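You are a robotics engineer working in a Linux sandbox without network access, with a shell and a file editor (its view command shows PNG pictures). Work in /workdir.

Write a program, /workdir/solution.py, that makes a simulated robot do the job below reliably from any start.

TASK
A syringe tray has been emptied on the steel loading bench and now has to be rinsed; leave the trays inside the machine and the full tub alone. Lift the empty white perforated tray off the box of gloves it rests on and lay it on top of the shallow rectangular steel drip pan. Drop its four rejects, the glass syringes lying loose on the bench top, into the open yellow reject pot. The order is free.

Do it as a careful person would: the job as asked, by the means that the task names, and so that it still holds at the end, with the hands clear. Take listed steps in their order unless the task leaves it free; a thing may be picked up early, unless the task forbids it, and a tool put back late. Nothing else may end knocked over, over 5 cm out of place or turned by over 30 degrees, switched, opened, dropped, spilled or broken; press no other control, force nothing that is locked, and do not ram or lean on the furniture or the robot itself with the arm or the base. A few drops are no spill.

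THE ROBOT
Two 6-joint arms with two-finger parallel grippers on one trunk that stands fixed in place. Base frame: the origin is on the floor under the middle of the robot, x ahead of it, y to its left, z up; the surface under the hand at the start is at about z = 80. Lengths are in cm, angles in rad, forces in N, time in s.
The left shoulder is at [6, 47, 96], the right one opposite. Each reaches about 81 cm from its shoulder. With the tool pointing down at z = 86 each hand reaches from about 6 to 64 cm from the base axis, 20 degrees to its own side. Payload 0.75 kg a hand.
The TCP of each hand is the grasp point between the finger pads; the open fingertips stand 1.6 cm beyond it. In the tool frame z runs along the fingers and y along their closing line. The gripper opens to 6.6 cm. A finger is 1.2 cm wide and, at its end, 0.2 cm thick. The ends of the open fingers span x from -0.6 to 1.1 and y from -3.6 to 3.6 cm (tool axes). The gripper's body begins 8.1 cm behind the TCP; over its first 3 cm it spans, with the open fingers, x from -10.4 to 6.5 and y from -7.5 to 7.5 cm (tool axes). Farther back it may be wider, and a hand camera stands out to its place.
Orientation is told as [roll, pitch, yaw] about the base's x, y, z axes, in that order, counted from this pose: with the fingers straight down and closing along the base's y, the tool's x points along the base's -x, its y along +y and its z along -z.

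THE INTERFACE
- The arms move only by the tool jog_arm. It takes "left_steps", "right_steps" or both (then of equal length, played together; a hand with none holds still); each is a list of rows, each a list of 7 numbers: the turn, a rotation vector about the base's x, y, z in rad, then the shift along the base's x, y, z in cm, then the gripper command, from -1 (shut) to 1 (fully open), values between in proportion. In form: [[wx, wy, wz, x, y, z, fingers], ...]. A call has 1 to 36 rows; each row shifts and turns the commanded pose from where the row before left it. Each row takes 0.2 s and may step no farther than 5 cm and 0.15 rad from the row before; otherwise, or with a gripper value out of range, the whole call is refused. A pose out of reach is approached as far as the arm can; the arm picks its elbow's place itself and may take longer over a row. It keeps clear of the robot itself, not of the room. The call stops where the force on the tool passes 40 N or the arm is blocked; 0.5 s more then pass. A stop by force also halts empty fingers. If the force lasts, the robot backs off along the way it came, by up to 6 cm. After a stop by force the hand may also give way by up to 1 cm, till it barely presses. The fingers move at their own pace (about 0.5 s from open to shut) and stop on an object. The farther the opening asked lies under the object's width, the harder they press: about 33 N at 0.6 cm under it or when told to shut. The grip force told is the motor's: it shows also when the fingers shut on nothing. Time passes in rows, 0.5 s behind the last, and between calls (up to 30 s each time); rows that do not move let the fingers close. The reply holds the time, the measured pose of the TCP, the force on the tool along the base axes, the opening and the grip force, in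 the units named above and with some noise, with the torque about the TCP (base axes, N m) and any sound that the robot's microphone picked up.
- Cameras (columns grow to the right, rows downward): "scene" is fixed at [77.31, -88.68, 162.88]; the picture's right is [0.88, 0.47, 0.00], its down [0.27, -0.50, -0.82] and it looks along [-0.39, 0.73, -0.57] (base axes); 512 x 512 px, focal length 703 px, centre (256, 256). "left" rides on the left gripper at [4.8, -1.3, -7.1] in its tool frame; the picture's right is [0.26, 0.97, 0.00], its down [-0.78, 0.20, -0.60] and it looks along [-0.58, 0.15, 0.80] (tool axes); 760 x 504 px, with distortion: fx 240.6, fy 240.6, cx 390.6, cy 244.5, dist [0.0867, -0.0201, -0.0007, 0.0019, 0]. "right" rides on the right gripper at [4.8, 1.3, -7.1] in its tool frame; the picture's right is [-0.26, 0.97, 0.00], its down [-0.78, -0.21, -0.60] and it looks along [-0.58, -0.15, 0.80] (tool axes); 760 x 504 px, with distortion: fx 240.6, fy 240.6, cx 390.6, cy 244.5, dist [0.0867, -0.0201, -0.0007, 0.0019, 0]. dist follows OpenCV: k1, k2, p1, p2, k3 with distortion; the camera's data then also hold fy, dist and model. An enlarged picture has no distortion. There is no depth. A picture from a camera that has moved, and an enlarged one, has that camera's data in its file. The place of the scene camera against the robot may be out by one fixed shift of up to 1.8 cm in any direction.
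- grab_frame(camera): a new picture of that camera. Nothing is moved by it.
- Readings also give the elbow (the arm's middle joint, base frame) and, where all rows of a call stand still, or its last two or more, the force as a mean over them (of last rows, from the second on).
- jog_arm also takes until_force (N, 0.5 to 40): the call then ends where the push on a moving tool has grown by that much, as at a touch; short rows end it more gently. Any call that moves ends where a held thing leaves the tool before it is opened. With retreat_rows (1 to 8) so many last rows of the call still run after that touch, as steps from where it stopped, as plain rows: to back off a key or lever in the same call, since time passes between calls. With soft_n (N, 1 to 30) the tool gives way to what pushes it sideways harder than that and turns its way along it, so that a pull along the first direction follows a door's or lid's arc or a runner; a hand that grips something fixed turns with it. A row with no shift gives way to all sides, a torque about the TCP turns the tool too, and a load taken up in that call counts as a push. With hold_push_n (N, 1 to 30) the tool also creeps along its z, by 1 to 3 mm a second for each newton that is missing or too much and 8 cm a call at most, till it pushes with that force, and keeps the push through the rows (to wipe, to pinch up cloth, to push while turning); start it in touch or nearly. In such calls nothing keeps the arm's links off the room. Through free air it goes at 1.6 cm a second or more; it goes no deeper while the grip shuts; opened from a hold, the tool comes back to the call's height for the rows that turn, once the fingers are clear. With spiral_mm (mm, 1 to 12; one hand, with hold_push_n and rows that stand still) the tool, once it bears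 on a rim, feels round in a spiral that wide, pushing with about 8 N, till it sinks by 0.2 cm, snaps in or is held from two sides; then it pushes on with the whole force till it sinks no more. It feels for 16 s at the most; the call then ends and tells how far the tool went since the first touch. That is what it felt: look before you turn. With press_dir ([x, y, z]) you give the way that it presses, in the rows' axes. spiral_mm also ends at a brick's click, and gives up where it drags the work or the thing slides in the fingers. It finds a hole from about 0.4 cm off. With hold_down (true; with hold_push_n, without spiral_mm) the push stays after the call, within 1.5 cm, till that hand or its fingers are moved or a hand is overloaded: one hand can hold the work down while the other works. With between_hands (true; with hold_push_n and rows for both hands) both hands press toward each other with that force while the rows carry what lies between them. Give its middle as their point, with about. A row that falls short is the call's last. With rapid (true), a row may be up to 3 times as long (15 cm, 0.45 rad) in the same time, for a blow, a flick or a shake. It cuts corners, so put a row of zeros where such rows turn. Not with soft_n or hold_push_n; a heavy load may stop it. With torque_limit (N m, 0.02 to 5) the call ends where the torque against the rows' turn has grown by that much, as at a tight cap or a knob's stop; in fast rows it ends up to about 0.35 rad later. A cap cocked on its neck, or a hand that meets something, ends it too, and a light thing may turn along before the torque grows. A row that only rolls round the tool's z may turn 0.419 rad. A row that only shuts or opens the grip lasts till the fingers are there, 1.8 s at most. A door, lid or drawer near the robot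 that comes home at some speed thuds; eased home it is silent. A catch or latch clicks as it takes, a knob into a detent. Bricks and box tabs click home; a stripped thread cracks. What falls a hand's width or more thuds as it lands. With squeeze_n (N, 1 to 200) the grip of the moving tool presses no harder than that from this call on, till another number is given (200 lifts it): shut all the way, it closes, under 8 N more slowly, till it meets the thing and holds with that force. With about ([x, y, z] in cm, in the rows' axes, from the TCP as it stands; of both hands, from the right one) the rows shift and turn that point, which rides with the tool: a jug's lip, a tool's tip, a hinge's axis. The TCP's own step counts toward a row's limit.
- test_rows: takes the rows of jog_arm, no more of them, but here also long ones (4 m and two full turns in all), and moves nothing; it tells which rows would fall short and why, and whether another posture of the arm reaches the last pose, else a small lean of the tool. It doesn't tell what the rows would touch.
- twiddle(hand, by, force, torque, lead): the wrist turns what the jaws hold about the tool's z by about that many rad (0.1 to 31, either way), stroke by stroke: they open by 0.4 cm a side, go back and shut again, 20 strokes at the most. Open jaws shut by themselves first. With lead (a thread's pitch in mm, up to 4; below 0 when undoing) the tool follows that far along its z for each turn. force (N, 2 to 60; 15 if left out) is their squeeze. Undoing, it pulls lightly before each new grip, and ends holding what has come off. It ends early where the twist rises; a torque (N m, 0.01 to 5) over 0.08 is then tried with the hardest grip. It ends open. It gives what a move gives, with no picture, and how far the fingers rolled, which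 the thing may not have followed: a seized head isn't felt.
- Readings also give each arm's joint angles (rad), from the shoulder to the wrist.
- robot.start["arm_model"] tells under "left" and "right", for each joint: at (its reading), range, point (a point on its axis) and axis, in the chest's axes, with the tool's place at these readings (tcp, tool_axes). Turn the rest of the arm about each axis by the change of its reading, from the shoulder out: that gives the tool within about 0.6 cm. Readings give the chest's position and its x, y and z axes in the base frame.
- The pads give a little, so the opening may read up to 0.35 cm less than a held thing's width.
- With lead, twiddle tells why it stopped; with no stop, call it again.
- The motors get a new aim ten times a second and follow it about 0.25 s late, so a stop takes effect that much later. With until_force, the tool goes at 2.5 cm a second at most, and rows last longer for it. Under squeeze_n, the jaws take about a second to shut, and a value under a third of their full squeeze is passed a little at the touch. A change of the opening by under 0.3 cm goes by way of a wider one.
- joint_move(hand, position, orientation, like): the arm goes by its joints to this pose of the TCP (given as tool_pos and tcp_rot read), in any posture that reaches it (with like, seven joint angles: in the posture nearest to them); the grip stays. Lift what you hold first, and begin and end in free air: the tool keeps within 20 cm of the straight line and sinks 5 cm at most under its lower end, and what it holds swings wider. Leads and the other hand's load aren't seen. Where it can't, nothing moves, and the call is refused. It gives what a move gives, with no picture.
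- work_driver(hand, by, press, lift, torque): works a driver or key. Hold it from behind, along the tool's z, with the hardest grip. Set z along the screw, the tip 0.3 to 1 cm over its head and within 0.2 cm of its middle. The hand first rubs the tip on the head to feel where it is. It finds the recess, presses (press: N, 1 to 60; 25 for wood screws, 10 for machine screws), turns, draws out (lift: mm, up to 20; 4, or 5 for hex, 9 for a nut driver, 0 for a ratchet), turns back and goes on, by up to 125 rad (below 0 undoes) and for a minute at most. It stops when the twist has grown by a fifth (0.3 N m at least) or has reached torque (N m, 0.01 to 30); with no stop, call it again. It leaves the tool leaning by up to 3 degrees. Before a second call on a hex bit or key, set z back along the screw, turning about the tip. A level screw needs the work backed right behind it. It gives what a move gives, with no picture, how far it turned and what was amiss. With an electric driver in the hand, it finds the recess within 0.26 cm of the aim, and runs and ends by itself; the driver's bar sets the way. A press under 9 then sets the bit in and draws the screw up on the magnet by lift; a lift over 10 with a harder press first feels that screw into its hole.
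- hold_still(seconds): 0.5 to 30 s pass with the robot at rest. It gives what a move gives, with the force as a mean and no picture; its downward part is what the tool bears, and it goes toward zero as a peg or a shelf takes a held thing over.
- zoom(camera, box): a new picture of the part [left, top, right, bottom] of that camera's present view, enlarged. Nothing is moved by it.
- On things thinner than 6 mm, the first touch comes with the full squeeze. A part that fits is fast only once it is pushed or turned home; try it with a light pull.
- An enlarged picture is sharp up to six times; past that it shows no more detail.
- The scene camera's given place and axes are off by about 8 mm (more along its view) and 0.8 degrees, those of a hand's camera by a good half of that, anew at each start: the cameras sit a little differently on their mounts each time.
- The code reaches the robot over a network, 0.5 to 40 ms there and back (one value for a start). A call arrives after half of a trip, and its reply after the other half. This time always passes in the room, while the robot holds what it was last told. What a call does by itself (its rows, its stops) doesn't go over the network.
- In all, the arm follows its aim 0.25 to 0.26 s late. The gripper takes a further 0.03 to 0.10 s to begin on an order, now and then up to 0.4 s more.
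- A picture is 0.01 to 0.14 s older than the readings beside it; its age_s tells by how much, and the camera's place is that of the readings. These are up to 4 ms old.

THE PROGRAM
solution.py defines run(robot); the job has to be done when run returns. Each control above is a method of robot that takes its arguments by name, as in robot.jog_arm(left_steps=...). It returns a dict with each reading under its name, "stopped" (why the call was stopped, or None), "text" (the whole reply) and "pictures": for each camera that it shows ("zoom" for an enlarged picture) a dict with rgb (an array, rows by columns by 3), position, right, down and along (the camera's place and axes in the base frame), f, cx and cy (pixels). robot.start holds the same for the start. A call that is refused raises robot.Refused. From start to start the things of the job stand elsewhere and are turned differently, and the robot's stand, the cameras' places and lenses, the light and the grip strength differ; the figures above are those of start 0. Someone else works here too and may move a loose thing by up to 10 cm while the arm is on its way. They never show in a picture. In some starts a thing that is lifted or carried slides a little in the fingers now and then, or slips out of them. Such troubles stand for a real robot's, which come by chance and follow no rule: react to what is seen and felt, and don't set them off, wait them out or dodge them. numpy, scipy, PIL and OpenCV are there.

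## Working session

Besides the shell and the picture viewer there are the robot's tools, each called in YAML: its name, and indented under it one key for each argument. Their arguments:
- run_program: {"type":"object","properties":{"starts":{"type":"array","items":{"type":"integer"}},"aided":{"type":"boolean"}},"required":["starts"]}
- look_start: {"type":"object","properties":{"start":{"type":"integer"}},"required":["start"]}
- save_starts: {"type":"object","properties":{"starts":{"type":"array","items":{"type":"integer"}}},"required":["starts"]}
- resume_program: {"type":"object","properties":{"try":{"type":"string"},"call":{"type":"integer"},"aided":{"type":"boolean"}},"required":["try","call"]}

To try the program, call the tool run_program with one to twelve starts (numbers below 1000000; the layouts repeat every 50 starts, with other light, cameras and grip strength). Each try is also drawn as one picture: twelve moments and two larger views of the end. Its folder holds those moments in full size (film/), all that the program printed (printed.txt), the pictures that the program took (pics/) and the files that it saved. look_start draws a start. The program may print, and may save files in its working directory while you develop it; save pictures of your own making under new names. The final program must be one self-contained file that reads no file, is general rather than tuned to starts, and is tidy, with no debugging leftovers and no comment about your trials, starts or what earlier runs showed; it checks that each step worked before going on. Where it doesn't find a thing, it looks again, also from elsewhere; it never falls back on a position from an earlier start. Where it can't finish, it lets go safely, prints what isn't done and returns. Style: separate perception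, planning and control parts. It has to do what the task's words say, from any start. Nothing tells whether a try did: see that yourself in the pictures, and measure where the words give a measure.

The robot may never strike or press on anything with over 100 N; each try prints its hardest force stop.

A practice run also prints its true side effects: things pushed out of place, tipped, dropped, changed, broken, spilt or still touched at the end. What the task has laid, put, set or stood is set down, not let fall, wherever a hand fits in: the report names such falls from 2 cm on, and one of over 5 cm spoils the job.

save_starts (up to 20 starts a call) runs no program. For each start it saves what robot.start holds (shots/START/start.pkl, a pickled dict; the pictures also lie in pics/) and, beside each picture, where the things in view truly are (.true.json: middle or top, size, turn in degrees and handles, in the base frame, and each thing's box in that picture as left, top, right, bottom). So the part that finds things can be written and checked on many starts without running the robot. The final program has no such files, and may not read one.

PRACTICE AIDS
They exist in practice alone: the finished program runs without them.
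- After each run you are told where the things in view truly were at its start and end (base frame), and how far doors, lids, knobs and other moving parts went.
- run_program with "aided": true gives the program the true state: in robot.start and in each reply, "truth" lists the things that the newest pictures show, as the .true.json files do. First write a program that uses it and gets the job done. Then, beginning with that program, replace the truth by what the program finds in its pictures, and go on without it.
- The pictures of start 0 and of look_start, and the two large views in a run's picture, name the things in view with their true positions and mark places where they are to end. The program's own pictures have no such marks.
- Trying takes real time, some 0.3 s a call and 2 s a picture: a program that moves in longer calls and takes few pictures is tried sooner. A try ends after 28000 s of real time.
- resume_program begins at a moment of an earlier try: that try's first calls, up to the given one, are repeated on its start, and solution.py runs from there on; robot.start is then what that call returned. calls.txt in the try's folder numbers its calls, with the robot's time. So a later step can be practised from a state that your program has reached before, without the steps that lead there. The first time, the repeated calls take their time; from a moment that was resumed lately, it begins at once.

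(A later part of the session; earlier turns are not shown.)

```bash
cd /workdir/dev; cat src/m_plan.py src/n_trayplan.py src/p_arm.py
```

```text
def steps_between(start, end, size):
    """Evenly spaced joint angles after start up to end, no joint turning by more than size a step."""
    return list(np.linspace(start, end, int(np.abs(end - start).max() / size) + 2)[1:])


def plan_route(kinematics, layout, start, end, load, names):
    """Postures from one to another, with the arm raised at the shoulder as far as it takes to pass the things."""
    def clearance(joints):
        return min(layout.arm_clearance(kinematics, joints, names),
                   layout.clearance(transform(kinematics.pose(joints), load), names))

    enough, routes = min(3.5, clearance(start) - 0.3, clearance(end) - 0.3), []
    for hops in sorted(((a, b) for a in (0, 0.12, 0.25, 0.4) for b in (0, 0.12, 0.25, 0.4)), key=sum):
        corners = [start, start - hops[0] * np.eye(6)[1], end - hops[1] * np.eye(6)[1], end]
        route = [joints for a, b in zip(corners, corners[1:]) if np.any(a != b) for joints in steps_between(a, b, 0.06)]
        routes.append((min(map(clearance, route), default=enough), route))
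        if routes[-1][0] >= enough:
            break
    return max(routes, key=lambda option: option[0])[1]


def backed(pose, distance):
    """A tool pose drawn back along its fingers."""
    return shifted(pose, -distance * pose[:3, 2])


def stretch(chain):
    """How far postures straighten the elbow into the range where the force readings are mostly friction."""
    return max(0, 1.05 - min(joints[2] for joints in chain))


def syringe_grasp(syringe, style):
    """Tool pose with the fingertips on the bench around a syringe's barrel."""
    flip, pitch, lean, swivel = style
    axes = syringe[:3, :3] @ turn([lean, 0, 0]) @ turn([0, pitch, 0]) @ turn((flip + swivel) * UP) @ TOOL_DOWN
    tips = transform(syringe, [-0.3, 0, 0]) + axes[:, 2] * (SYRINGE_Z - BENCH_Z) / -axes[2, 2]
    return make_pose(tips - axes @ [0.25, 0, FINGER_TIP], axes)


def plan_syringe_grasp(kinematics, layout, syringe, others, styles=GRASP_STYLES, failed=()):
    """The cost, style and opening of the best way to take a syringe; None if the arm has none."""
    names, options = ("pot", "pan", "box", "tray", "stand"), []
    for style in styles:
        grasp = syringe_grasp(syringe, style)
        chain = kinematics.trace([grasp, backed(grasp, HOVER)], WRIST_DOWN, 0.05)
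        if chain is None or abs(chain[0][5]) > 2.7:
            continue
        effort = np.abs(style[1:]) @ [1.5, 5, 3] + 0.2 * abs(chain[0][5]) + 8 * stretch(chain)
        effort += sum(0.5 + (old[0] == style[0]) + (old == style) for old in failed)
        room = min([layout.arm_clearance(kinematics, joints, names) for joints in chain]
                   + [layout.clearance(transform(backed(grasp, HOVER), finger_points(HOVER_OPENING)), names) + 0.5])
        for opening in (3.2, 2.2):
            fingers = transform(grasp, finger_points(opening))
            gap = min([layout.clearance(fingers, names)]
                      + [cKDTree(transform(other, SYRINGE_BODY)).query(fingers)[0].min() for other in others])
            if room > 0.3:
                options.append((effort + 1.2 * max(0, 2.8 - room) + 2 * max(0, 1.0 - gap) + 0.3 * (opening < 3), style, opening))
    return min(options, key=lambda option: option[0], default=None)


def drop_poses(pot, held, style):
    """Tool poses to view the pot, to wait over it and to let go of a syringe in its mouth."""
    azimuth, dip, height = style
    axes = tool_axes(azimuth, dip)
    release = make_pose(pot[:3, 3] + height * UP - axes @ held[:3, 3], axes)
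    above = shifted(release, max(2.0 + SYRINGE_LENGTH / 2 * abs(axes[2] @ held[:3, 0]) - height, 1) * UP)
    return make_pose(pot[:3, 3] - axes @ [1, 0, 10.5], axes), above, release


def plan_drop(kinematics, layout, held):
    """The cost and style of the best way to bring a held syringe into the pot; None if it is out of reach."""
    radial, options = azimuth_of(layout.pot[:3, 3] - kinematics.shoulder), []
    for swing, dip in itertools.product(np.radians([0, -20, 20]), np.radians([80, 70, 60, 50, 42, 35])):
        for height in np.arange(-4, 3.1, 0.5):
            style = (radial + swing, dip, height)
            poses = drop_poses(layout.pot, held, style)
            chain = kinematics.trace(poses, WRIST_DOWN, 0.03)
            if chain is None or min(joints[4] for joints in chain) < 0.15:
                continue
            room = min(layout.arm_clearance(kinematics, chain[2], ("pot", "box", "tray")),
                       layout.clearance(transform(poses[2], finger_points(DROP_OPENING)), ["pot wall"]))
            if room > 1.7:
                spare = layout.clearance(transform(poses[2] @ held, SYRINGE_BODY), ["pot wall"])
                options.append((0.3 * height + 2 * max(0, 1.8 - spare) + abs(swing) + 8 * stretch(chain), style))
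                break
    return min(options, key=lambda option: option[0], default=None)


def plan_relay(giver, taker, layout, syringe, style, others):
    """The shift by which one arm can move a syringe so that the other can take it; None if there is no room."""
    options = []
    for x, y in itertools.product((2, 5), range(-8, 9, 4)):
        spot = make_pose([syringe[0, 3] + x, y, SYRINGE_Z], syringe[:3, :3])
        body = transform(spot, SYRINGE_BODY)
        room = min([layout.clearance(body, ("pot", "pan", "box", "tray"))]
                   + [cKDTree(transform(other, SYRINGE_BODY)).query(body)[0].min() for other in others])
        plans = [plan_syringe_grasp(arm, layout, spot, others, styles) for arm, styles in ((giver, [style]), (taker, GRASP_STYLES))
                 ] if room > 2 else [None]
        if None not in plans:
            options.append((plans[0][0] + plans[1][0], spot[:3, 3] - syringe[:3, 3]))
    return min(options, key=lambda option: option[0], default=(0, None))[1]


def lookouts(side):
    """Tool poses from which a hand's camera overlooks the bench, the stretch before the robot first."""
    sign = 1 if side == "left" else -1
    return [make_pose([x, sign * y, BENCH_Z + height], tool_axes(0, np.radians(dip)))
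            for x, y, height, dip in ((26, 10, 24, 95), (26, 26, 24, 95), (40, 10, 27, 90), (42, 28, 27, 90))]


def tray_grasp(tray, side, dip=0.0, back=0.0, up=0.0):
    """Tool pose that pinches the tray's near corner on a hand's own side, or one back and up from it."""
    sign = 1 if side == "left" else -1
    corner = np.r_[TRAY_HALF * [-1, sign], 0]
    inward = -corner / length(corner)
    place = corner + (PINCH_DEPTH - FINGER_TIP - back) * inward + (up - TRAY_HEIGHT / 2) * UP
    return tray @ make_pose(place, tool_axes(azimuth_of(inward), dip, -sign * np.pi / 2))


def held_tray(tool, side):
    """Pose of the tray that a hand holds by its corner."""
    return tool @ inverse(tray_grasp(np.eye(4), side))


def rests_at(tray, height):
    """Whether the tray lies level on something of that height."""
    return tilt_of(tray) < 0.035 and abs(tray[2, 3] - TRAY_HEIGHT - height) < 0.4


def comfortable(chain):
    """Whether postures keep well away from a stretched elbow and a straight wrist."""
    return chain is not None and all(joints[2] > 1.1 and joints[4] < -0.25 for joints in chain)


def laying_poses(pan, side, rest):
    """Tool poses that lay the tray at rest: far edge on the pan's rim, near edge let down, fingers drawn out."""
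    flat = tray_grasp(rest, side)
    inward = heading(azimuth_of(flat[:3, 2]))
    across = np.cross(UP, inward)
    rim = transform(pan, np.c_[pan_sides(25)[0].reshape(-1, 2), np.zeros(100)])
    under = np.all(np.abs(transform(inverse(rest), rim)[:, :2]) < TRAY_HALF - TRAY_FLANGE + 0.3, axis=1)
    touch = turned_about(flat, rim[np.argmax(rim @ inward + 100 * under)], LAYING_TILT * across)
    # The tray's corner rides down on the lower finger, which pitches about it as the grip opens.
    corner = transform(flat, [0, 0, FINGER_TIP - PINCH_DEPTH]) - TRAY_HEIGHT / 2 * UP
    release = turned_about(shifted(flat, (FULL_OPENING - TRAY_HEIGHT) / 2 * UP), corner, RELEASE_DIP * across)
    release = shifted(release, -0.2 * UP)
    return touch, release, shifted(release, -8 * inward)


def pinch_poses(tray, side, dip):
    """Tool poses to view the tray, to stand before its corner and to have the corner between the fingers."""
    return [tray_grasp(tray, side, dip, back, up) for back, up in PINCH_STEPS]


def scoop_poses(tray, side, pan):
    """The same for a tray that lies low, where the lower finger has to come in along the bench."""
    _, release, clear = laying_poses(pan, side, tray)
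    return tray_grasp(tray, side, RELEASE_DIP, *PINCH_STEPS[0]), clear, release


def plan_pinch(kinematics, layout, side):
    """The cost, the tray's pose as held, the poses and whether they scoop, for taking the resting tray; or None."""
    options = []
    for tray in (layout.tray, layout.tray @ flat_pose([0, 0], 0, np.pi)):
        ways = [(abs(dip - PINCH_DIP), pinch_poses(tray, side, dip), False) for dip in PINCH_DIP + np.radians([0, -12, 10])]
        for effort, poses, scoop in ways + [(2, scoop_poses(tray, side, layout.pan), True)]:
            chain = kinematics.trace([*poses, tray_grasp(shifted(tray, 15 * UP), side)], WRIST_UP, 0.02)
            if chain is None:
                continue
            fingers = np.vstack([transform(pose, finger_points(FULL_OPENING)) for pose in poses])
            room = min(layout.arm_clearance(kinematics, joints, ("stand", "pot", "pan", "box")) for joints in chain)
            height = min(layout.arm_clearance(kinematics, joints, ["bench"]) for joints in chain)
            if min(room, height) > 1 and layout.clearance(fingers, ("pot", "pan", "box")) > 0.3 and layout.clearance(fingers, ["bench"]) > -0.3:
                options.append((effort + max(0, 4 - room) + 3 * (not comfortable(chain)), tray, poses, scoop))
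    return min(options, key=lambda option: option[0], default=None)


def plan_laying(kinematics, layout, side, finger_gap=FINGER_GAP):
    """The cost and the resting pose of the best way for an arm to lay the tray on the pan; None if it has none."""
    names, options = ("pot", "box", "stand"), []
    for yaw, offset in itertools.product(np.radians(np.arange(-60, 61, 4)), (0, 0.8, 1.6)):
        rest = flat_pose(layout.pan[:3, 3], layout.pan[2, 3] + TRAY_HEIGHT, yaw)
        rest = shifted(rest, -offset * tray_grasp(rest, side)[:3, 2])
        touch, release, clear = laying_poses(layout.pan, side, rest)
        chain = kinematics.trace([shifted(touch, 10 * UP), touch, release, clear], WRIST_UP, 0.03)
        gap = layout.clearance(transform(release, finger_points(FULL_OPENING)), ("pan", "box"))
        if chain is None or gap < 0.5:
            continue
        outline = transform(rest, TRAY_BODY)
        room = min(layout.arm_clearance(kinematics, joints, names) for joints in chain[1:])
        margin = layout.clearance(outline, ("pot", "box"))
        cramp = max(max(0, 0.35 + joints[4]) + max(0, joints[2] - 2.5) for joints in chain)
        # The tubs stand behind the pan, so the less the tray juts out that way the better.
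        jut = outline[:, 0].max() - layout.pan[0, 3] - TRAY_HALF[0]
        skew = abs(wrap(yaw - azimuth_of(layout.pan[:3, 0]), np.pi / 2))
        if room > 1 and margin > 0.2:
            options.append((0.5 * offset + 0.25 * jut + skew + max(0, 4 - room) + max(0, 2 - margin)
                            + 2 * max(0, finger_gap - gap) + 5 * cramp, rest))
    return min(options, key=lambda option: option[0], default=None)


def plan_tray_pick(arms, layout, penalties):
    """The side that is to take the resting tray, so that it or the other can lay it, and its pinch; or None."""
    pinches = {side: plan_pinch(kinematics, layout, side) for side, kinematics in arms.items()}
    layings = {side: plan_laying(kinematics, layout, side) for side, kinematics in arms.items()}
    options = [(pinches[a][0] + penalties[a] + layings[b][0] + (a != b), a)
               for a in arms for b in arms if pinches[a] and layings[b]]
    return (min(options)[1], *pinches[min(options)[1]][1:]) if options else None


def aside_poses(kinematics, side, pan, eye):
    """Poses to hold the tray in, those first that leave an eye the freest view of the pan."""
    def openness(tray):
        shadow = eye + (tray[:3, 3] - eye) * (eye[2] - pan[2, 3]) / (eye[2] - tray[2, 3])
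        return min(length(shadow - pan[:3, 3]), 35) - 0.1 * length(tray[:3, 3] - pan[:3, 3])

    trays = [flat_pose([HANDOVER_XY[0], y], HANDOVER_Z + 2) for y in range(-30, 31, 10)]
    return sorted((tray for tray in trays if comfortable(kinematics.trace([tray_grasp(tray, side)], WRIST_UP, 0.05))),
                  key=openness, reverse=True)


# --------------------------------------------------------------------------- control

class Setback(Exception):
    """A step did not work out; the text tells how."""


class Arm:
    """One arm with its gripper and camera. Poses are its readings, put right by the error last measured."""

    def __init__(self, robot, side, readings):
        self.robot, self.side, self.readings = robot, side, readings
        self.kinematics = Kinematics(robot.start["arm_model"][side], np.array(robot.start["chest position"]))
        self.opening = FULL_OPENING
        self.forget_error()

    @property
    def read_pose(self):
        axes = Rotation.from_euler("xyz", self.readings[f"{self.side}_tcp_rot"]).as_matrix() @ TOOL_DOWN
        return make_pose(self.readings[f"{self.side}_tool_pos"], axes)

    @property
    def pose(self):
        return nudged(self.read_pose, *self.error)

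    @property
    def joints(self):
        return np.array(self.readings[f"{self.side}_joint angles"])[Kinematics.JOINTS]

    @property
    def width(self):
        return self.readings[f"{self.side}_gripper_width"]

    @property
    def gripping(self):
        return self.opening == 0

    def forget_error(self):
        self.error = np.zeros(3), np.zeros(3)

    def learn_pose(self, true_pose):
        self.error = pose_gap(self.read_pose, true_pose)

    def as_read(self, pose):
        return nudged(pose, -self.error[0], -self.error[1])

    def look(self):
        camera = Camera(self.robot.grab_frame(camera=self.side)["pictures"][self.side])
        camera.pose = self.pose @ inverse(self.read_pose) @ camera.pose
        return camera

    def jog(self, moves, **options):
        """Plays (rotation, shift, opening) rows; raises a Setback where the arm is stopped or falls short."""
        for first in range(0, len(moves), 36):
            batch = moves[first:first + 36]
            rows = [[*map(float, rotation), *map(float, shift), float(2 * opening / FULL_OPENING - 1)]
                    for rotation, shift, opening in batch]
            reply = self.robot.jog_arm(**{f"{self.side}_steps": rows}, **options)
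            self.readings.update(reply)
            self.opening = batch[-1][2]
            trace_call(self, reply, len(rows), options)  #dbg
            if reply["stopped"] or "out of reach" in reply["text"]:
                raise Setback(f"the {self.side} arm was held up: {reply['stopped'] or 'out of reach'}")

    def follow(self, poses, pace=2.0, openings=None, **options):
        """Moves through poses in straight lines, at about `pace` cm a row."""
        moves, last = [], self.pose
        for pose, opening in zip(poses, [self.opening] * len(poses) if openings is None else openings):
            shift, rotation = pose_gap(last, pose)
            count = int(max(length(shift), 30 * length(rotation)) / pace) + 1
            moves += [(rotation / count, shift / count, opening)] * count
            last = pose
        self.jog(moves + [(np.zeros(3), np.zeros(3), moves[-1][2])], **options)

    def settle(self, pose, tolerance=0.25, pace=1.5):
        """Moves to a pose and takes up what the soft joints leave over."""
        for _ in range(4):
            shift, rotation = pose_gap(self.pose, pose)
            if length(shift) < tolerance and length(rotation) < 0.12 * tolerance:
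                break
            self.follow([pose], pace)

    def grip(self, opening, rows=3, **options):
        self.jog([(np.zeros(3), np.zeros(3), opening)] * rows, **options)

    def rise_to(self, height):
        """Raises the arm at the shoulder until the tool is at a height."""
        joints, poses = self.joints, []
        while self.kinematics.pose(joints)[2, 3] < height and len(poses) < 15:
            joints = joints - 0.04 * np.eye(6)[1]
            poses.append(nudged(self.kinematics.pose(joints), *self.error))
        if poses:
            self.follow(poses, 2.5)

    def travel_to(self, goal, layout, names, load=None, pace=4.0):
        """Moves by the joints to a posture, over the named things."""
        points = finger_points(self.opening) if load is None else np.vstack([finger_points(self.opening), load])
        route = plan_route(self.kinematics, layout, self.joints, goal, points, names) or [goal]
        self.follow([nudged(self.kinematics.pose(joints), *self.error) for joints in route], pace)

    def travel(self, pose, layout, names, load=None, pace=4.0):
        """Moves to a pose over the named things, keeping the way that the wrist is bent."""
        goal = self.kinematics.solve(self.as_read(pose), self.joints, -0.1)
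        if goal is None:
            raise Setback(f"the {self.side} arm cannot reach {np.round(pose[:3, 3])}")
        self.travel_to(goal, layout, names, load, pace)

    def park(self, layout, wrist=None):
        """Moves out to the arm's own side; there the wrist is bent over the other way if that is asked for."""
        self.forget_error()
        bent = WRIST_DOWN if self.joints[4] > 0 else WRIST_UP
        if np.abs(PARKED + 0.5 * bent - self.joints).max() > 0.2:
            self.travel_to(PARKED + 0.5 * bent, layout, ALL_THINGS)
        if wrist is not None and wrist[4] * self.joints[4] < 0:
            goal, like = PARKED + 0.5 * wrist, np.zeros(7)
            like[Kinematics.JOINTS] = goal
            pose = self.kinematics.pose(goal)
            angles = Rotation.from_matrix(pose[:3, :3] @ TOOL_DOWN).as_euler("xyz")
            self.readings.update(self.robot.joint_move(hand=self.side, position=pose[:3, 3].tolist(),
                                                       orientation=angles.tolist(), like=like.tolist()))
            trace_call(self, self.readings, 0, "joint_move")  #dbg
```

```bash
cd /workdir/dev; cat src/q_place.py src/r_syringes.py
```

```text
class Workplace:
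    """The arms, the fixed camera and what is known of the things on the bench."""

    def __init__(self, robot):
        self.robot = robot
        readings = dict(robot.start)
        self.arms = {side: Arm(robot, side, readings) for side in ("right", "left")}
        self.layout = Layout()
        self.scene = Camera(robot.start["pictures"]["scene"])
        self.scene_fix = np.eye(4)

    def other(self, arm):
        return self.arms["left" if arm.side == "right" else "right"]

    def park_free_arms(self):
        for arm in self.arms.values():
            if not arm.gripping:
                arm.park(self.layout)

    def overview(self, centre=None, radius=0):
        """A picture from the fixed camera, whole or enlarged around a point."""
        if centre is None:
            camera = Camera(self.robot.grab_frame(camera="scene")["pictures"]["scene"])
        else:
            seen_at = transform(inverse(self.scene_fix), centre)
            half = radius * self.scene.focal[0] / length(seen_at - self.scene.pose[:3, 3])
            half = int(min(half, self.scene.size.min() / 2 - 1))
            col, row = np.clip(self.scene.project(seen_at), half, self.scene.size - 1 - half).astype(int).tolist()
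            box = [col - half, row - half, col + half, row + half]
            camera = Camera(self.robot.zoom(camera="scene", box=box)["pictures"]["zoom"])
        camera.pose = self.scene_fix @ camera.pose
        return camera

    def hand_views(self):
        """Pictures of the bench from one place after another, by each hand that is free, with that arm."""
        for arm in self.arms.values():
            if arm.gripping:
                continue
            if not self.other(arm).gripping:
                self.other(arm).park(self.layout)
            if arm.joints[4] < 0:
                arm.park(self.layout, WRIST_DOWN)
            for pose in lookouts(arm.side):
                arm.forget_error()
                arm.opening = FULL_OPENING
                arm.travel(pose, self.layout, ALL_THINGS)
                yield arm, self.look_by_pot(arm)

    def look_by_pot(self, arm):
        """A picture from a hand; if the pot is in it, its place puts the camera and the arm's pose right."""
        camera = arm.look()
        self.pot_has_moved()
        pot = find_pot(camera, 1.0)
        show("pot in survey", pot)  #dbg
        if pot is not None and self.layout.pot is not None and length(pot[:2, 3] - self.layout.pot[:2, 3]) < FRAME_DOUBT:
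            offset = (self.layout.pot - pot)[:3, 3] * [1, 1, 0]
            camera.pose = shifted(camera.pose, offset)
            arm.learn_pose(shifted(arm.pose, offset))
        return camera

    def search(self, name, finder):
        """What a finder sees in the fixed camera, there with the arms out of the way, or else from the hands."""
        def cameras():
            yield self.overview()
            self.park_free_arms()
            yield self.overview()
            yield from (camera for _, camera in self.hand_views())

        for camera in cameras():
            found = finder(camera)
            show(name, found)  #dbg
            if found is not None:
                return found
        raise Setback(f"the {name} is nowhere to be seen")

    def find_tray(self):
        guess = flat_pose(WORK_CENTRE, BENCH_Z + BOX_HEIGHT + TRAY_HEIGHT)
        tray = self.search("tray", lambda camera: find_tray(camera, guess, WORK_HALF))
        closer = find_tray(self.overview(tray[:3, 3], 18), tray)
        self.layout.tray = tray if closer is None else closer
        return closer is not None

    def find_pan(self):
        self.layout.pan = self.search("pan", lambda camera: find_pan(camera, WORK_CENTRE, WORK_HALF - 8, self.layout.tray))

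    def find_pot(self):
        self.layout.pot = self.search("pot", lambda camera: find_pot(camera, float(camera.dist.any())))

    def pot_has_moved(self):
        """Follows the pot in the fixed camera."""
        pot, before = find_pot(self.overview()), self.layout.pot
        show("pot", pot)  #dbg
        if pot is None or (before is not None and length(pot[:3, 3] - before[:3, 3]) < 1.5):
            return False
        self.layout.pot = pot
        return True

    def survey_tray(self):
        """Finds the tray on its box; that it lies level at a known height puts the fixed camera right."""
        in_fixed_camera = self.find_tray()
        seen = self.layout.tray
        level = make_pose(np.r_[seen[:2, 3], BENCH_Z + BOX_HEIGHT + TRAY_HEIGHT], levelling(seen[:3, 2]) @ seen[:3, :3])
        if in_fixed_camera:
            self.scene_fix = level @ inverse(seen) @ self.scene_fix
        self.layout.tray, self.layout.box = level, shifted(level, -TRAY_HEIGHT * UP)

    def attempt(self, step, *args, **options):
        """Runs a step and tells whether it worked out, and if not, why."""
        try:
            step(*args, **options)
        except (Setback, self.robot.Refused) as setback:
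            print(f"Setback: {setback}")
            return False
        return True


class SyringeJob:
    """Brings the loose syringes from the bench into the reject pot."""

    def __init__(self, place):
        self.place, self.layout = place, place.layout
        self.done = 0
        self.bench_clear = False
        self.failures = []
        self.holder = self.held = self.pickup = None

    @property
    def finished(self):
        return self.bench_clear and self.done >= REJECTS

    def run(self):
        """Works until no loose syringe is to be seen, or too many steps have failed."""
        self.bench_clear, self.failures = False, []
        for _ in range(5 * REJECTS):
            if not self.place.attempt(self.next_step):
                self.place.attempt(self.back_off)
            if self.bench_clear:
                break
        if self.holder is not None:
            self.place.attempt(self.put_down)

    def next_step(self):
        """Brings one syringe into the pot, or nearer to it."""
        if self.layout.pot is None:
            self.place.find_pot()
        if self.holder is None:
            syringes = self.survey()
            if not syringes:
                self.bench_clear = True
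                return
            relay = self.take_one(syringes)
            if relay is not None:
                self.put_down(relay)
                return
        self.drop()

    def back_off(self):
        for arm in self.place.arms.values():
            arm.rise_to(BENCH_Z + POT_HEIGHT + 6)

    def failed_styles(self, syringe):
        return [style for spot, style in self.failures if length(syringe[:3, 3] - spot) < 2.5]

    def survey(self):
        """The loose syringes in the first view that shows any; one view will do when all are accounted for."""
        for arm, camera in itertools.islice(self.place.hand_views(), 1 if self.done >= REJECTS else None):
            syringes = [syringe for syringe in find_syringes(camera, arm.pose[:2, 3] + [4, 0], (16, 22))
                        if self.layout.lies_open(syringe[:3, 3], camera.pose[:3, 3]) and len(self.failed_styles(syringe)) < 4]
            if syringes:
                return syringes
        return []

    def choose(self, syringes):
        """The arm, syringe, style and opening to go on with, and a shift to the other arm if the pot is out of reach."""
        def reaches_pot(arm, syringe, style):
            return plan_drop(arm.kinematics, self.layout, inverse(syringe_grasp(syringe, style)) @ syringe) is not None

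        options = []
        for arm in self.place.arms.values():
            for syringe in syringes:
                others, failed = [other for other in syringes if other is not syringe], self.failed_styles(syringe)
                grasp = plan_syringe_grasp(arm.kinematics, self.layout, syringe, others, failed=failed)
                if grasp is not None:
                    options.append((grasp[0], arm, syringe, *grasp[1:], others))
            options.sort(key=lambda option: option[0])
            for cost, taker, syringe, style, opening, _ in options:
                if cost < 3 and reaches_pot(taker, syringe, style):
                    return taker, syringe, style, opening, None
        for _, arm, syringe, style, opening, others in options:
            if reaches_pot(arm, syringe, style):
                return arm, syringe, style, opening, None
            relay = plan_relay(arm.kinematics, self.place.other(arm).kinematics, self.layout, syringe, style, others)
            if relay is not None:
                return arm, syringe, style, opening, relay
        self.failures += [(syringe[:3, 3], GRASP_STYLES[0]) for syringe in syringes] * 2
        raise Setback("no arm can get at the syringes in view")

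    def take_one(self, syringes):
        """Picks up a syringe; returns the shift by which it is to be moved for the other arm, if any."""
        arm, syringe, style, opening, relay = self.choose(syringes)
        print("   take", arm.side, syringe[:2, 3], np.degrees(style), opening, relay)  #dbg
        self.failures.append((syringe[:3, 3], style))
        self.place.other(arm).park(self.layout)
        if arm.joints[4] < 0:
            arm.park(self.layout, WRIST_DOWN)
        arm.opening = HOVER_OPENING
        arm.travel(backed(syringe_grasp(syringe, style), HOVER), self.layout, ALL_THINGS)
        if self.place.pot_has_moved():
            raise Setback("the pot has been moved")
        for height, reach in ((2.0, 4.0), (0.8, 1.5)):
            syringe = track_syringe(arm.look(), syringe, reach)
            if syringe is None:
                raise Setback("the syringe is not where it was seen")
            arm.opening = opening
            arm.settle(backed(syringe_grasp(syringe, style), height), 0.3)
        arm.grip(opening, 9, hold_push_n=3)
        arm.look()  #dbg
        arm.grip(1.6, 4, hold_push_n=3)
        arm.grip(0, 6, squeeze_n=15)
        if not EMPTY_WIDTH < arm.width < BARREL_WIDTH + 0.35:
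            arm.grip(DROP_OPENING)
            raise Setback("the fingers have not closed on the syringe's barrel")
        self.holder, self.pickup = arm, (arm.pose, arm.error)
        self.held = inverse(syringe_grasp(syringe, style)) @ syringe
        arm.follow([backed(arm.pose, HOVER)], 1.5)
        arm.look()  #dbg
        self.check_hold()
        self.failures.pop()
        return relay

    def check_hold(self):
        if self.holder.width < EMPTY_WIDTH:
            arm, self.holder = self.holder, None
            arm.grip(DROP_OPENING)
            raise Setback("there is no syringe between the fingers")

    def put_down(self, shift=np.zeros(3)):
        """Lays the held syringe on the bench, where it was picked up or at a shift from there."""
        arm = self.holder
        rest, arm.error = shifted(self.pickup[0], shift), self.pickup[1]
        arm.travel(backed(rest, HOVER), self.layout, ALL_THINGS, transform(self.held, SYRINGE_BODY), 2.5)
        self.check_hold()
        arm.settle(backed(rest, 1.0), 0.3)
        arm.grip(0, 9, hold_push_n=2)
        arm.grip(DROP_OPENING, 4)
        self.holder = None
        arm.follow([backed(arm.pose, HOVER)], 1.5)

    def aim_at_pot(self, arm):
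        """Corrects the arm's pose by the pot as its camera sees it; False if it does not see it."""
        pot = find_pot(arm.look(), 1.0)
        show("pot in hand", pot)  #dbg
        if self.place.pot_has_moved():
            raise Setback("the pot has been moved")
        if pot is not None and length(pot[:3, 3] - self.layout.pot[:3, 3]) > FRAME_DOUBT:
            self.layout.pot = flat_pose(pot[:2, 3], BENCH_Z + POT_HEIGHT)
            raise Setback("the pot is not where it was seen")
        if pot is not None:
            arm.learn_pose(shifted(arm.pose, (self.layout.pot - pot)[:3, 3]))
        return pot is not None

    def drop(self):
        """Carries the held syringe over the pot and lets go of it there."""
        arm = self.holder
        self.check_hold()
        arm.forget_error()
        plan = plan_drop(arm.kinematics, self.layout, self.held)
        if plan is None:
            self.put_down()
            raise Setback(f"the pot is out of the {arm.side} arm's reach")
        print("   drop", plan)  #dbg
        view, above, release = drop_poses(self.layout.pot, self.held, plan[1])
        arm.rise_to(BENCH_Z + POT_HEIGHT + 5)
        arm.travel(view, self.layout, ALL_THINGS, transform(self.held, SYRINGE_BODY), 3)
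        self.check_hold()
        if not self.aim_at_pot(arm):
            arm.follow([backed(view, 5)])
            if not self.aim_at_pot(arm):
                self.put_down()
                self.place.find_pot()
                raise Setback(f"the {arm.side} hand's camera does not see the pot")
        arm.settle(above, 0.4)
        self.aim_at_pot(arm)
        self.check_hold()
        arm.settle(release, 0.4)
        self.place.overview(release[:3, 3], 15)  #dbg
        if not self.place.attempt(arm.grip, DROP_OPENING, 4) and arm.width < BARREL_WIDTH + 0.35:
            arm.grip(0)
            raise Setback("the fingers have not opened")
        self.holder = None
        self.done += 1
        arm.follow([above, view], 2.5)
```

```bash
cd /workdir/dev; cat src/s_tray.py src/x_debug.py; cat summ3.py; ls ../runs | tail -30
```

```text
class TrayJob:
    """Brings the tray from its box onto the drip pan."""

    def __init__(self, place):
        self.place, self.layout = place, place.layout
        self.holder = None
        self.lifted = self.finished = False
        self.tries = {"left": 0, "right": 0}
        self.finger_gap = FINGER_GAP

    def run(self):
        """Works until the tray is seen on the pan, or too many steps have failed."""
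        for _ in range(7):
            if self.place.attempt(self.next_step):
                self.finished = True
                return
        if self.holder is not None:
            self.place.attempt(self.put_back)

    def next_step(self):
        """Carries on from wherever the tray is, until it lies on the pan."""
        if self.holder is None:
            self.place.park_free_arms()
            self.place.find_tray()
            if self.lies_on_pan():
                return
            self.pick()
        self.track()
        plans = {side: plan_laying(arm.kinematics, self.layout, side, self.finger_gap) for side, arm in self.place.arms.items()}
        costs = {side: plan[0] + (side != self.holder.side) for side, plan in plans.items() if plan}
        if not costs:
            raise Setback("no arm can reach the pan with the tray")
        side = min(costs, key=costs.get)
        if side != self.holder.side:
            self.hand_over()
        self.lay(plans[side][1])
        self.place.find_tray()
        show("final tray", self.layout.tray)  #dbg
        if not self.lies_on_pan():
            raise Setback("the tray does not lie well on the pan")

    def lies_on_pan(self):
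        tray, pan = self.layout.tray, self.layout.pan
        return pan is not None and length(tray[:2, 3] - pan[:2, 3]) < 3.5 and rests_at(tray, pan[2, 3])

    def sight(self, guess):
        """The tray as the fixed camera sees it near a guess (None if it does not), and the picture."""
        camera = self.place.overview(guess[:3, 3], 20)
        tray = find_tray(camera, guess)
        show("scene tray", tray)  #dbg
        return tray, camera

    def track(self):
        """Checks the hold on the tray and corrects the holding arm's pose by where the tray is seen."""
        arm = self.holder
        if arm.width < EMPTY_WIDTH:
            self.holder = None
            arm.grip(FULL_OPENING)
            raise Setback("the tray is not between the fingers")
        seen, camera = self.sight(held_tray(arm.pose, arm.side))
        if seen is not None:
            arm.learn_pose(tray_grasp(seen, arm.side))
            print('      err', arm.error[0], np.degrees(arm.error[1]), 'tip', find_fingertip(camera, seen, arm.pose))  #dbg
        self.layout.tray = held_tray(arm.pose, arm.side)

    def approach(self, arm, view, before, around):
        """Brings open fingers around the tray's corner, after a look at it with the hand's camera."""
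        tray = self.layout.tray
        arm.park(self.layout, WRIST_UP)
        arm.opening = FULL_OPENING
        for higher in (0, 2.5):
            arm.travel(shifted(view, higher * UP), self.layout, ALL_THINGS)
            now, _ = self.sight(tray)
            if self.place.pot_has_moved() or (now is not None and length(now[:3, 3] - tray[:3, 3]) > 1.5):
                raise Setback("things have been moved")
            seen = find_tray(arm.look(), tray)
            show("hand tray", seen)  #dbg
            if seen is not None and length(seen[:3, 3] - tray[:3, 3]) < FRAME_DOUBT + 2:
                arm.learn_pose(tray @ inverse(seen) @ arm.pose)
                print('      err', arm.error[0], np.degrees(arm.error[1]))  #dbg
                break
        else:
            raise Setback(f"the {arm.side} hand's camera does not see the tray")
        arm.settle(before, 0.4)
        try:
            arm.follow([nudged(before, 0.6 * pose_gap(before, around)[0], np.zeros(3))], 1.2)
            arm.settle(around, 0.3, 1)
        except Setback:
            arm.follow([before], 1.5)
            raise
        arm.look()  #dbg

    def squeeze(self, arm, deeper=0.0):
        """Pinches the tray's corner, and takes hold anew if the upper fingertip is seen too far in or out."""
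        for tries_left in (3, 2, 1, 0):
            start = arm.pose
            arm.grip(0, 4, squeeze_n=200)
            if arm.width < 0.6 * TRAY_HEIGHT:
                break
            tray, camera = self.sight(self.layout.tray)
            if tray is None:
                return
            aim = tray_grasp(tray, arm.side, back=-deeper)
            offset = find_fingertip(camera, tray, aim)
            print('      tip', offset, None if offset is None else offset @ aim[:3, 2])  #dbg
            offset = -1.2 * aim[:3, 2] if offset is None else offset
            depth = offset @ aim[:3, 2]
            # A dark patch that reaches much too far is the hand hiding its own fingertip.
            if depth > 2 or (-0.45 < depth < 0.6 and length(offset) < 1.0) or (depth > -0.7 and not tries_left):
                return
            if tries_left:
                arm.grip(FULL_OPENING)
                arm.settle(shifted(start, -offset), 0.2, 1)
        arm.grip(FULL_OPENING)
        arm.follow([backed(arm.pose, 8)], 1.5)
        raise Setback("the fingers have no good hold on the tray")

    def pitch(self, arm, start, end, openings):
        """Turns the hand about the tray's corner while the grip goes from one opening to another."""
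        shift, rotation = pose_gap(start, end)
        for shares in np.arange(1, 10).reshape(3, 3) / 9:
            arm.follow([nudged(start, share * shift, share * rotation) for share in shares], 0.6,
                       np.interp(shares, (0, 1), openings))

    def pick(self):
        """Takes the resting tray by a corner and lifts it."""
        tray = self.layout.tray
        if not self.lifted and rests_at(tray, BENCH_Z + BOX_HEIGHT):
            self.layout.box = shifted(tray, -TRAY_HEIGHT * UP)
        if self.layout.pan is None or length(tray[:2, 3] - self.layout.pan[:2, 3]) > 16:
            self.place.find_pan()
        self.place.pot_has_moved()
        plan = plan_tray_pick({side: arm.kinematics for side, arm in self.place.arms.items()}, self.layout, self.tries)
        if plan is None:
            raise Setback("the arms cannot get at both the tray and the pan")
        side, tray, poses, scoop = plan
        print("   tray plan", scoop, side)  #dbg
        self.tries[side] += 1
        arm, self.layout.tray = self.place.arms[side], tray
        self.approach(arm, *poses)
        if scoop:
            self.pitch(arm, poses[2], laying_poses(self.layout.pan, side, tray)[0], (FULL_OPENING, TRAY_HEIGHT))
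        # The fingers settle flat on the tray as it comes off, which draws the upper one back a little.
        self.squeeze(arm, 0.35)
        self.holder, self.lifted = arm, True
        level = flat_pose(tray[:2, 3], tray[2, 3], azimuth_of(tray[:3, 0]))
        arm.follow([shifted(arm.pose, 4 * UP), *[tray_grasp(shifted(level, up * UP), side) for up in (9, 12)]], 1.2)
        self.track()
        arm.settle(tray_grasp(shifted(level, (HANDOVER_Z - level[2, 3]) * UP), side), 1)

    def carry(self, tray):
        """Brings the held tray to a pose."""
        arm = self.holder
        load = transform(held_tray(np.eye(4), arm.side), TRAY_BODY)
        arm.travel(tray_grasp(tray, arm.side), self.layout, BESIDE_TRAY, load, 2.5)
        self.track()

    def hand_over(self):
        """Passes the tray to the other hand, which takes the other near corner."""
        giver, taker = self.holder, self.place.other(self.holder)
        giver.follow([tray_grasp(flat_pose(HANDOVER_XY, HANDOVER_Z), giver.side)], 2)
        self.track()
        self.approach(taker, *pinch_poses(self.layout.tray, taker.side, 0))
        self.squeeze(taker)
        self.holder = taker
        giver.grip(FULL_OPENING, 4)
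        giver.follow([backed(giver.pose, 8)], 1.5)
        giver.park(self.layout)
        self.track()

    def pan_has_moved(self):
        """Looks for the pan under the held tray; unless it shows in its place, looks again with the tray aside."""
        before, over_pan = self.layout.pan, self.layout.tray
        if pan_shows(self.place.overview(), before, over_pan):
            return False
        for aside in aside_poses(self.holder.kinematics, self.holder.side, before, self.place.scene.pose[:3, 3])[:3]:
            self.carry(aside)
            pan = find_pan(self.place.overview(), WORK_CENTRE, WORK_HALF - 8, self.layout.tray)
            show("pan aside", pan)  #dbg
            if pan is not None:
                self.layout.pan = pan
                break
        else:
            self.place.attempt(self.place.find_pan)
            self.place.park_free_arms()
        if length(self.layout.pan[:3, 3] - before[:3, 3]) > 0.8:
            return True
        self.carry(over_pan)
        return False

    def lay(self, rest):
        """Lowers the tray onto the pan, lets its near edge down and draws the fingers out along the bench."""
        arm = self.holder
        touch, release, clear = laying_poses(self.layout.pan, arm.side, rest)
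        show("rest", rest)  #dbg
        self.carry(held_tray(shifted(touch, 11 * UP), arm.side))
        if self.pan_has_moved() or self.place.pot_has_moved():
            raise Setback("things have been moved")
        for height in (4, 1.5, 0.2):
            arm.follow([shifted(touch, height * UP)], 1)
            self.track()
        on_bench = dict(hold_push_n=2, press_dir=(-UP).tolist())
        try:
            self.pitch(arm, touch, release, (TRAY_HEIGHT, FULL_OPENING))
            arm.grip(FULL_OPENING, 5, **on_bench)
            arm.look()  #dbg
            seen, _ = self.sight(rest)
            if seen is not None and not rests_at(seen, self.layout.pan[2, 3]):
                raise Setback("the tray does not come to rest on the pan")
        except Setback:
            self.finger_gap += 0.8
            self.pitch(arm, arm.pose, touch, (min(arm.width, FULL_OPENING), TRAY_HEIGHT))
            arm.grip(0, 4, squeeze_n=200)
            if arm.width > 0.6 * TRAY_HEIGHT:
                arm.follow([shifted(touch, 11 * UP)], 1.2)
                raise
            self.pitch(arm, touch, release, (TRAY_HEIGHT, FULL_OPENING))
        self.holder, self.layout.tray = None, rest
        clear = shifted(arm.pose, clear[:3, 3] - release[:3, 3])
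        if not self.place.attempt(arm.follow, [clear], 0.6, **on_bench):
            arm.follow([shifted(clear, 0.3 * UP)], 1)
        arm.follow([shifted(arm.pose, 7 * UP)], 2)
        arm.park(self.layout)

    def put_back(self):
        """Sets the held tray down on its box again, with a hand that has room there."""
        home = shifted(self.layout.box, TRAY_HEIGHT * UP)
        at_home = Layout(home, self.layout.box, self.layout.pan, self.layout.pot)
        if plan_pinch(self.holder.kinematics, at_home, self.holder.side) is None:
            self.hand_over()
        arm = self.holder
        plan = plan_pinch(arm.kinematics, at_home, arm.side)
        if plan is None:
            raise Setback("there is no room to put the tray back")
        _, home, (_, before, around), _ = plan
        self.carry(shifted(home, 10 * UP))
        arm.follow([shifted(around, 6 * UP), shifted(around, 0.5 * UP)], 1)
        self.holder, self.layout.tray = None, home
        arm.grip(FULL_OPENING, 4)
        arm.follow([before], 1.5)


def run(robot):
    place = Workplace(robot)
    for step in (place.survey_tray, place.find_pot, place.find_pan):
        place.attempt(step)
    syringes, tray = SyringeJob(place), TrayJob(place)
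    syringes.run()
    tray.run()
    if not syringes.finished and tray.holder is None:
        syringes.run()
    place.attempt(place.park_free_arms)
    if not syringes.finished:
        print(f"Not done: only {syringes.done} of the {REJECTS} syringes are known to be in the pot.")
    if not tray.finished:
        print("Not done: the tray does not lie on the drip pan.")
    if syringes.finished and tray.finished:
        print("Done.")


np.set_printoptions(precision=2, suppress=True, linewidth=170)
def trace_call(arm, reply, n, options):
    extra = [l for l in reply['text'].split('\n') if not l.startswith(('left_', 'right_', 'clock', 'chest')) and 'joints allow' not in l and l.strip()]
    print(f"   {arm.side[0]} t={reply['clock']} n={n} {options or ''} p={arm.read_pose[:3, 3]} w={arm.width} gf={reply[arm.side + '_grasp_force']} F={np.array(reply[arm.side + '_wrist_force']).round(0)} q={arm.joints}", extra or '')

def show(tag, T):
    print('     ', tag, None if T is None else (T[:3, 3], np.degrees(turn_vector(T[:3, :3])).round(1)))

_print, _log = print, open('log.txt', 'w')
def print(*a):
    _print(*a, file=_log, flush=True)
    if str(a[0]).startswith(('Setback', 'Done', 'Not done')): _print(*a)
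import sys,glob,re
import numpy as np
def nums(l): return [float(x) for x in re.findall(r'-?\d+\.?\d*(?:e-?\d+)?',l)]
for d in sorted(glob.glob(f'/workdir/runs/{sys.argv[1]}_start*'),key=lambda d:int(d.split('start')[1])):
    L=open(d+'/log.txt').read().split('\n');o=[];side=None;maxF=0;mq=9
    for i,l in enumerate(L):
        m=re.match(r'   ([lr]) t=.* w=(\S+) .*F=\[(.*?)\] q=\[(.*?)\]',l)
        if m:
            maxF=max(maxF,np.linalg.norm(nums(m.group(3))));mq=min(mq,nums(m.group(4))[2])
            if "'squeeze_n': 200" in l: side=m.group(1);o.append(f'{side.upper()}{m.group(2)}')
        if l.startswith('   take'): o.append(l.split()[1][0]+('' if l.endswith('None') else '~'))
        if l.startswith('      tip'): o.append('(None)' if 'None' in l else '(%.1f)'%nums(l)[-1])
        if 'err' in l and 'tip' in l:
            t=l.split('tip')[1];yaw=np.radians(nums(L[i-1])[5]+(48.5 if side=='r' else -48.5))
            o.append('N' if 'None' in t else '%.1f'%(np.array(nums(t)[:2])@[np.cos(yaw),np.sin(yaw)]))
        if 'scene tray None' in l or 'hand tray None' in l: o.append('?'+l.split()[0][0])
        if 'pot in hand None' in l: o.append('?p')
        if 'pan aside' in l: o.append('aside'+('?' if 'None' in l else ''))
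        if l.startswith('Setback'): o.append('['+l[9:60]+']')
    print(d.split('start')[1],' '.join(o),'F%d q%.2f'%(maxF,mq),L[-2][:8])
017_start1028
017_start1029
017_start1030
017_start1031
017_start1032
017_start6
018_start1022
018_start1024
018_start1025
018_start1026
018_start1027
018_start1029
018_start1031
018_start1032
018_start33
018_start34
018_start35
018_start6
019_start2000
019_start2001
019_start2002
019_start2003
019_start2004
019_start2005
019_start2007
019_start2008
019_start36
019_start37
019_start38
019_start39
```

```bash
cd /workdir/dev; python3 summ3.py 019; echo; grep -n -B12 -A14 "Setback" ../runs/019_start38/log.txt | cut -c1-260
```

```text
36 r r r r L2.33 (0.2) 0.2 0.2 0.2 R1.68 (0.9) R1.73 (-0.1) -0.1 -0.1 -0.1 aside -0.1 -0.1 -0.1 -0.1 F20 q1.25 Done.
37 r r r r L2.32 (0.3) 0.3 0.3 0.3 R1.67 (0.9) R1.71 (0.0) -0.0 0.0 -0.0 0.0 0.0 F18 q1.28 Done.
38 r r r [the right arm was held up: stopped in row 2 (right ] r L2.04 (-1.0) L2.06 (-0.1) -0.2 -0.2 -0.2 R1.7 (0.2) 0.2 0.2 0.2 aside 0.2 0.1 0.1 0.1 F37 q0.53 Done.
39 r [the right arm was held up: stopped in row 1 (right ] r r r r L2.15 (-0.5) L2.14 (0.1) 0.0 0.0 -0.0 R1.87 (None) R1.73 (0.6) R1.68 (-0.1) -0.0 -0.0 -0.1 aside -0.0 -0.0 -0.0 -0.0 F25 q1.07 Done.
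2000 r r r r L2.21 (-0.7) L2.27 (-0.6) L2.34 (0.0) 0.2 0.2 0.2 R1.69 (-0.1) -0.1 -0.1 -0.1 -0.1 -0.1 F27 q1.09 Done.
2001 r r r r L2.23 (0.0) 0.0 0.0 0.0 R1.71 (-0.5) R1.66 (-0.2) -0.2 -0.2 -0.1 -0.1 -0.1 F21 q1.18 Done.
2002 r r r r L2.15 (-0.2) -0.0 -0.0 -0.0 R1.71 (-0.3) -0.3 -0.3 -0.3 -0.3 -0.3 F22 q1.21 Done.
2003 l l l l L2.24 (0.3) 0.4 0.4 0.4 0.4 0.4 0.4 F26 q0.94 Done.
2004 l l r~ l r~ l L2.29 (0.2) 0.3 0.2 0.6 0.6 0.6 0.6 F25 q1.04 Done.
2005 r r r r L2.17 (0.6) L1.94 (-0.0) -0.0 -0.0 -0.0 R1.64 (1.2) R1.67 (-0.1) -0.1 N -0.1 aside [things have been moved] -0.0 -0.1 -0.1 aside [things have been moved] -0.1 3.1 1.8 0.1 0.4 F21 q1.28 Done.
2007 r r r r L2.36 (-0.3) L2.27 (-0.4) -0.3 -0.3 -0.3 R1.65 (-0.2) -0.2 -0.2 -0.2 -0.2 -0.2 F25 q1.14 Done.
2008 r r r r R2.2 (0.4) 0.4 0.3 0.4 0.4 0.3 0.3 F23 q1.08 Done.

87-   drop (np.float64(1.811507813880833), (np.float64(1.2046415912667743), np.float64(0.6108652381980153), np.float64(1.0)))
88-   r t=120.3 n=8  p=[26.37 -1.72 98.47] w=0.65 gf=27.7 F=[ 2.  3. -8.] q=[ 1.15  0.33  1.39 -0.    1.19  1.12] 
89-   r t=124.9 n=20  p=[29.21 12.9  99.8 ] w=0.65 gf=27.5 F=[ -7. -17.  -0.] q=[ 1.18  0.48  1.37  0.2   0.34 -0.2 ] 
90-      pot in hand (array([31.5 , 23.45, 92.03]), array([0., 0., 0.]))
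91-      pot (array([32.03, 20.9 , 91.7 ]), array([0., 0., 0.]))
92-   r t=127.3 n=8  p=[31.47 23.13 98.12] w=0.65 gf=28.2 F=[-11. -34.  -5.] q=[ 1.23  0.98  0.53 -0.02  0.66  0.03] 
93-      pot in hand (array([32.26, 20.76, 91.56]), array([0., 0., 0.]))
94-      pot (array([32.12, 20.78, 91.7 ]), array([0., 0., 0.]))
95-   r t=128.9 n=4  p=[31.38 22.83 92.81] w=0.65 gf=27.6 F=[ 7. 16.  1.] q=[ 1.23  0.99  0.68 -0.05  0.53  0.06] 
96-   r t=129.8 n=2  p=[31.26 22.89 92.61] w=0.65 gf=28.2 F=[12. 33. -1.] q=[ 1.23  0.99  0.69 -0.03  0.52  0.04] 
97-   r t=130.8 n=2  p=[31.61 22.68 93.23] w=0.65 gf=27.9 F=[ -2.  -5. -10.] q=[ 1.22  0.98  0.69 -0.02  0.53  0.03] 
98-   r t=132.1 n=2  p=[31.79 22.71 94.48] w=0.65 gf=28.6 F=[ -6. -13.  -3.] q=[ 1.22  0.96  0.7  -0.04  0.51  0.05] ['stops so far: 1, the hardest at 40 N', 'stopped in row 2 (right hand): the force on the tool passed its limit at 40 N (the readings are from 
99:Setback: the right arm was held up: stopped in row 2 (right hand): the force on the tool passed its limit at 40 N (the readings are from after the stop); the commanded pose is now the measured one
100-   r t=133.7 n=5  p=[31.82 22.82 97.87] w=0.65 gf=27.6 F=[-3. -3. -9.] q=[ 1.22  0.92  0.68 -0.04  0.52  0.05] ['stops so far: 1, the hardest at 40 N']
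101-   drop (np.float64(1.811507813880833), (np.float64(1.2046415912667743), np.float64(0.6108652381980153), np.float64(1.0)))
102-   r t=137.0 n=13  p=[ 29.03  13.6  100.25] w=0.65 gf=28.1 F=[ 9. 23.  1.] q=[ 1.21  0.49  1.36  0.01  0.31 -0.01] ['stops so far: 1, the hardest at 40 N']
103-      pot in hand (array([31.41, 23.38, 92.05]), array([0., 0., 0.]))
104-      pot (array([32.03, 20.9 , 91.7 ]), array([0., 0., 0.]))
105-   r t=139.4 n=8  p=[31.44 22.34 99.91] w=0.65 gf=28.1 F=[ -9. -29.  -5.] q=[ 1.23  0.9   0.64 -0.04  0.62  0.04] ['stops so far: 1, the hardest at 40 N']
106-   r t=140.5 n=3  p=[31.18 22.7  98.4 ] w=0.65 gf=27.7 F=[-12. -33.  -4.] q=[ 1.23  0.94  0.59 -0.04  0.65  0.04] ['stops so far: 1, the hardest at 40 N']
107-      pot in hand (array([32.25, 20.79, 91.59]), array([0., 0., 0.]))
108-      pot (array([32.09, 20.8 , 91.7 ]), array([0., 0., 0.]))
109-   r t=142.1 n=4  p=[31.16 22.85 94.63] w=0.65 gf=28.3 F=[3. 9. 7.] q=[ 1.23  0.95  0.7  -0.04  0.52  0.04] ['stops so far: 1, the hardest at 40 N']
110-   r t=143.0 n=2  p=[31.42 22.72 94.08] w=0.65 gf=27.7 F=[2. 8. 6.] q=[ 1.23  0.96  0.71 -0.03  0.51  0.04] ['stops so far: 1, the hardest at 40 N']
111-   r t=144.8 n=4  p=[31.41 22.7  94.15] w=2.15 gf=0.0 F=[ -9. -24.  -3.] q=[ 1.23  0.96  0.7  -0.03  0.52  0.03] ['stops so far: 1, the hardest at 40 N']
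112-   r t=146.5 n=6  p=[29.03 16.03 96.07] w=2.15 gf=0.0 F=[10. 25. -0.] q=[ 1.23  0.63  1.23 -0.05  0.37  0.06] ['stops so far: 1, the hardest at 40 N']
113-   r t=151.6 n=22  p=[ 25.91  -9.86 105.54] w=6.58 gf=0.0 F=[ 4.  9. -2.] q=[1.07 0.25 1.25 0.02 1.69 1.07] ['stops so far: 1, the hardest at 40 N']
```

```bash
cd /workdir/dev; grep -n -B14 -A10 "Setback" ../runs/019_start39/log.txt | cut -c1-300; ls ../runs/019_start39 ../runs/019_start39/pics | head -60
```

```text
13-   r t=21.5 n=12  p=[ 24.26 -12.41  87.47] w=5.61 gf=0.0 F=[2. 3. 7.] q=[1.08 0.27 1.86 0.01 1.01 1.07] 
14-      pot (array([29.61, 17.08, 91.7 ]), array([0., 0., 0.]))
15-      trk [ 25.35 -14.54] 178 0.04 0.38
16-   r t=23.2 n=4  p=[ 24.88 -13.06  83.79] w=3.16 gf=0.1 F=[0. 2. 7.] q=[ 1.07  0.33  1.92 -0.01  0.89  1.09] 
17-   r t=24.2 n=2  p=[ 25.09 -13.38  83.24] w=3.16 gf=0.1 F=[-6. -8.  2.] q=[1.05 0.34 1.92 0.   0.89 1.08] 
18-   r t=25.1 n=2  p=[ 25.16 -13.35  83.27] w=3.16 gf=0.1 F=[ -5. -11.   0.] q=[1.05 0.34 1.92 0.   0.89 1.08] 
19-   r t=26.1 n=2  p=[ 25.18 -13.09  83.46] w=3.16 gf=0.1 F=[ -4. -10.  -1.] q=[1.06 0.34 1.91 0.   0.9  1.08] 
20-      trk [ 25.56 -14.62] 178 0.047 0.36
21-   r t=27.2 n=2  p=[ 25.36 -12.76  83.04] w=3.16 gf=0.0 F=[-1.  0.  5.] q=[1.06 0.35 1.91 0.   0.87 1.08] 
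22-   r t=28.1 n=2  p=[ 25.36 -12.81  82.43] w=3.16 gf=0.1 F=[1. 3. 7.] q=[1.06 0.37 1.91 0.   0.86 1.08] 
23-   r t=29.1 n=2  p=[ 25.21 -13.37  82.07] w=3.16 gf=0.1 F=[3. 6. 4.] q=[1.05 0.37 1.92 0.   0.86 1.08] 
24-   r t=30.1 n=2  p=[ 25.24 -13.37  82.05] w=3.16 gf=0.1 F=[4. 8. 1.] q=[1.05 0.37 1.92 0.   0.86 1.08] 
25-   r t=32.4 n=9 {'hold_push_n': 3} p=[ 25.39 -13.12  81.75] w=3.16 gf=0.0 F=[ 0.  0. 15.] q=[1.05 0.37 1.93 0.   0.83 1.08] 
26-   r t=33.2 n=4 {'hold_push_n': 3} p=[ 25.41 -13.21  81.76] w=2.06 gf=0.1 F=[-1. -3.  2.] q=[1.05 0.37 1.93 0.   0.83 1.08] ['stops so far: 1, the hardest at 40 N', 'stopped in row 1 (right hand): the force on the tool passed its limit at 40 N (the readings are from after the stop); the commanded
27:Setback: the right arm was held up: stopped in row 1 (right hand): the force on the tool passed its limit at 40 N (the readings are from after the stop); the commanded pose is now the measured one
28-   r t=36.0 n=11  p=[ 26.71 -10.92  97.07] w=1.53 gf=0.1 F=[ 6.  7. -4.] q=[1.05 0.   1.93 0.   0.83 1.08] ['stops so far: 1, the hardest at 40 N']
29-   r t=39.6 n=15  p=[ 25.91  -9.95 105.11] w=6.58 gf=0.0 F=[-10. -15.  -9.] q=[1.04 0.22 1.32 0.08 1.61 1.05] ['stops so far: 1, the hardest at 40 N']
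30-      pot (array([29.61, 17.08, 91.7 ]), array([0., 0., 0.]))
31-      pot in survey (array([28.85, 18.23, 92.27]), array([0., 0., 0.]))
32-      syr [24.1   1.72] -179 0.051 0.42
33-      syr [24.14 -3.49] -179 0.048 0.48
34-      syr [24.2  -8.62] -179 0.044 0.45
35-      syr [ 24.27 -13.7 ] -179 0.042 0.46
36-   take right [24.2  -8.62] [180.   0.   0.   0.] 3.2 None
37-   r t=46.8 n=10  p=[24.25 -7.34 87.82] w=5.6 gf=0.2 F=[2. 3. 6.] q=[1.14 0.39 1.65 0.   1.1  1.11] ['stops so far: 1, the hardest at 40 N']
../runs/019_start39:
calls.txt
film
film.png
log.txt
pics
printed.txt
solution.py

../runs/019_start39/pics:
000_left.json
000_left.png
000_right.json
000_right.png
000_scene.json
000_scene.png
001_scene.json
001_scene.png
002_zoom.json
002_zoom.png
003_scene.json
003_scene.png
004_scene.json
004_scene.png
008_right.json
008_right.png
009_scene.json
009_scene.png
012_scene.json
012_scene.png
013_right.json
013_right.png
018_right.json
018_right.png
026_right.json
026_right.png
031_right.json
031_right.png
032_scene.json
032_scene.png
035_scene.json
035_scene.png
036_right.json
036_right.png
038_right.json
038_right.png
042_right.json
042_right.png
047_right.json
047_right.png
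051_right.json
051_right.png
052_scene.json
052_scene.png
054_right.json
054_right.png
055_scene.json
055_scene.png
058_zoom.json
058_zoom.png
```

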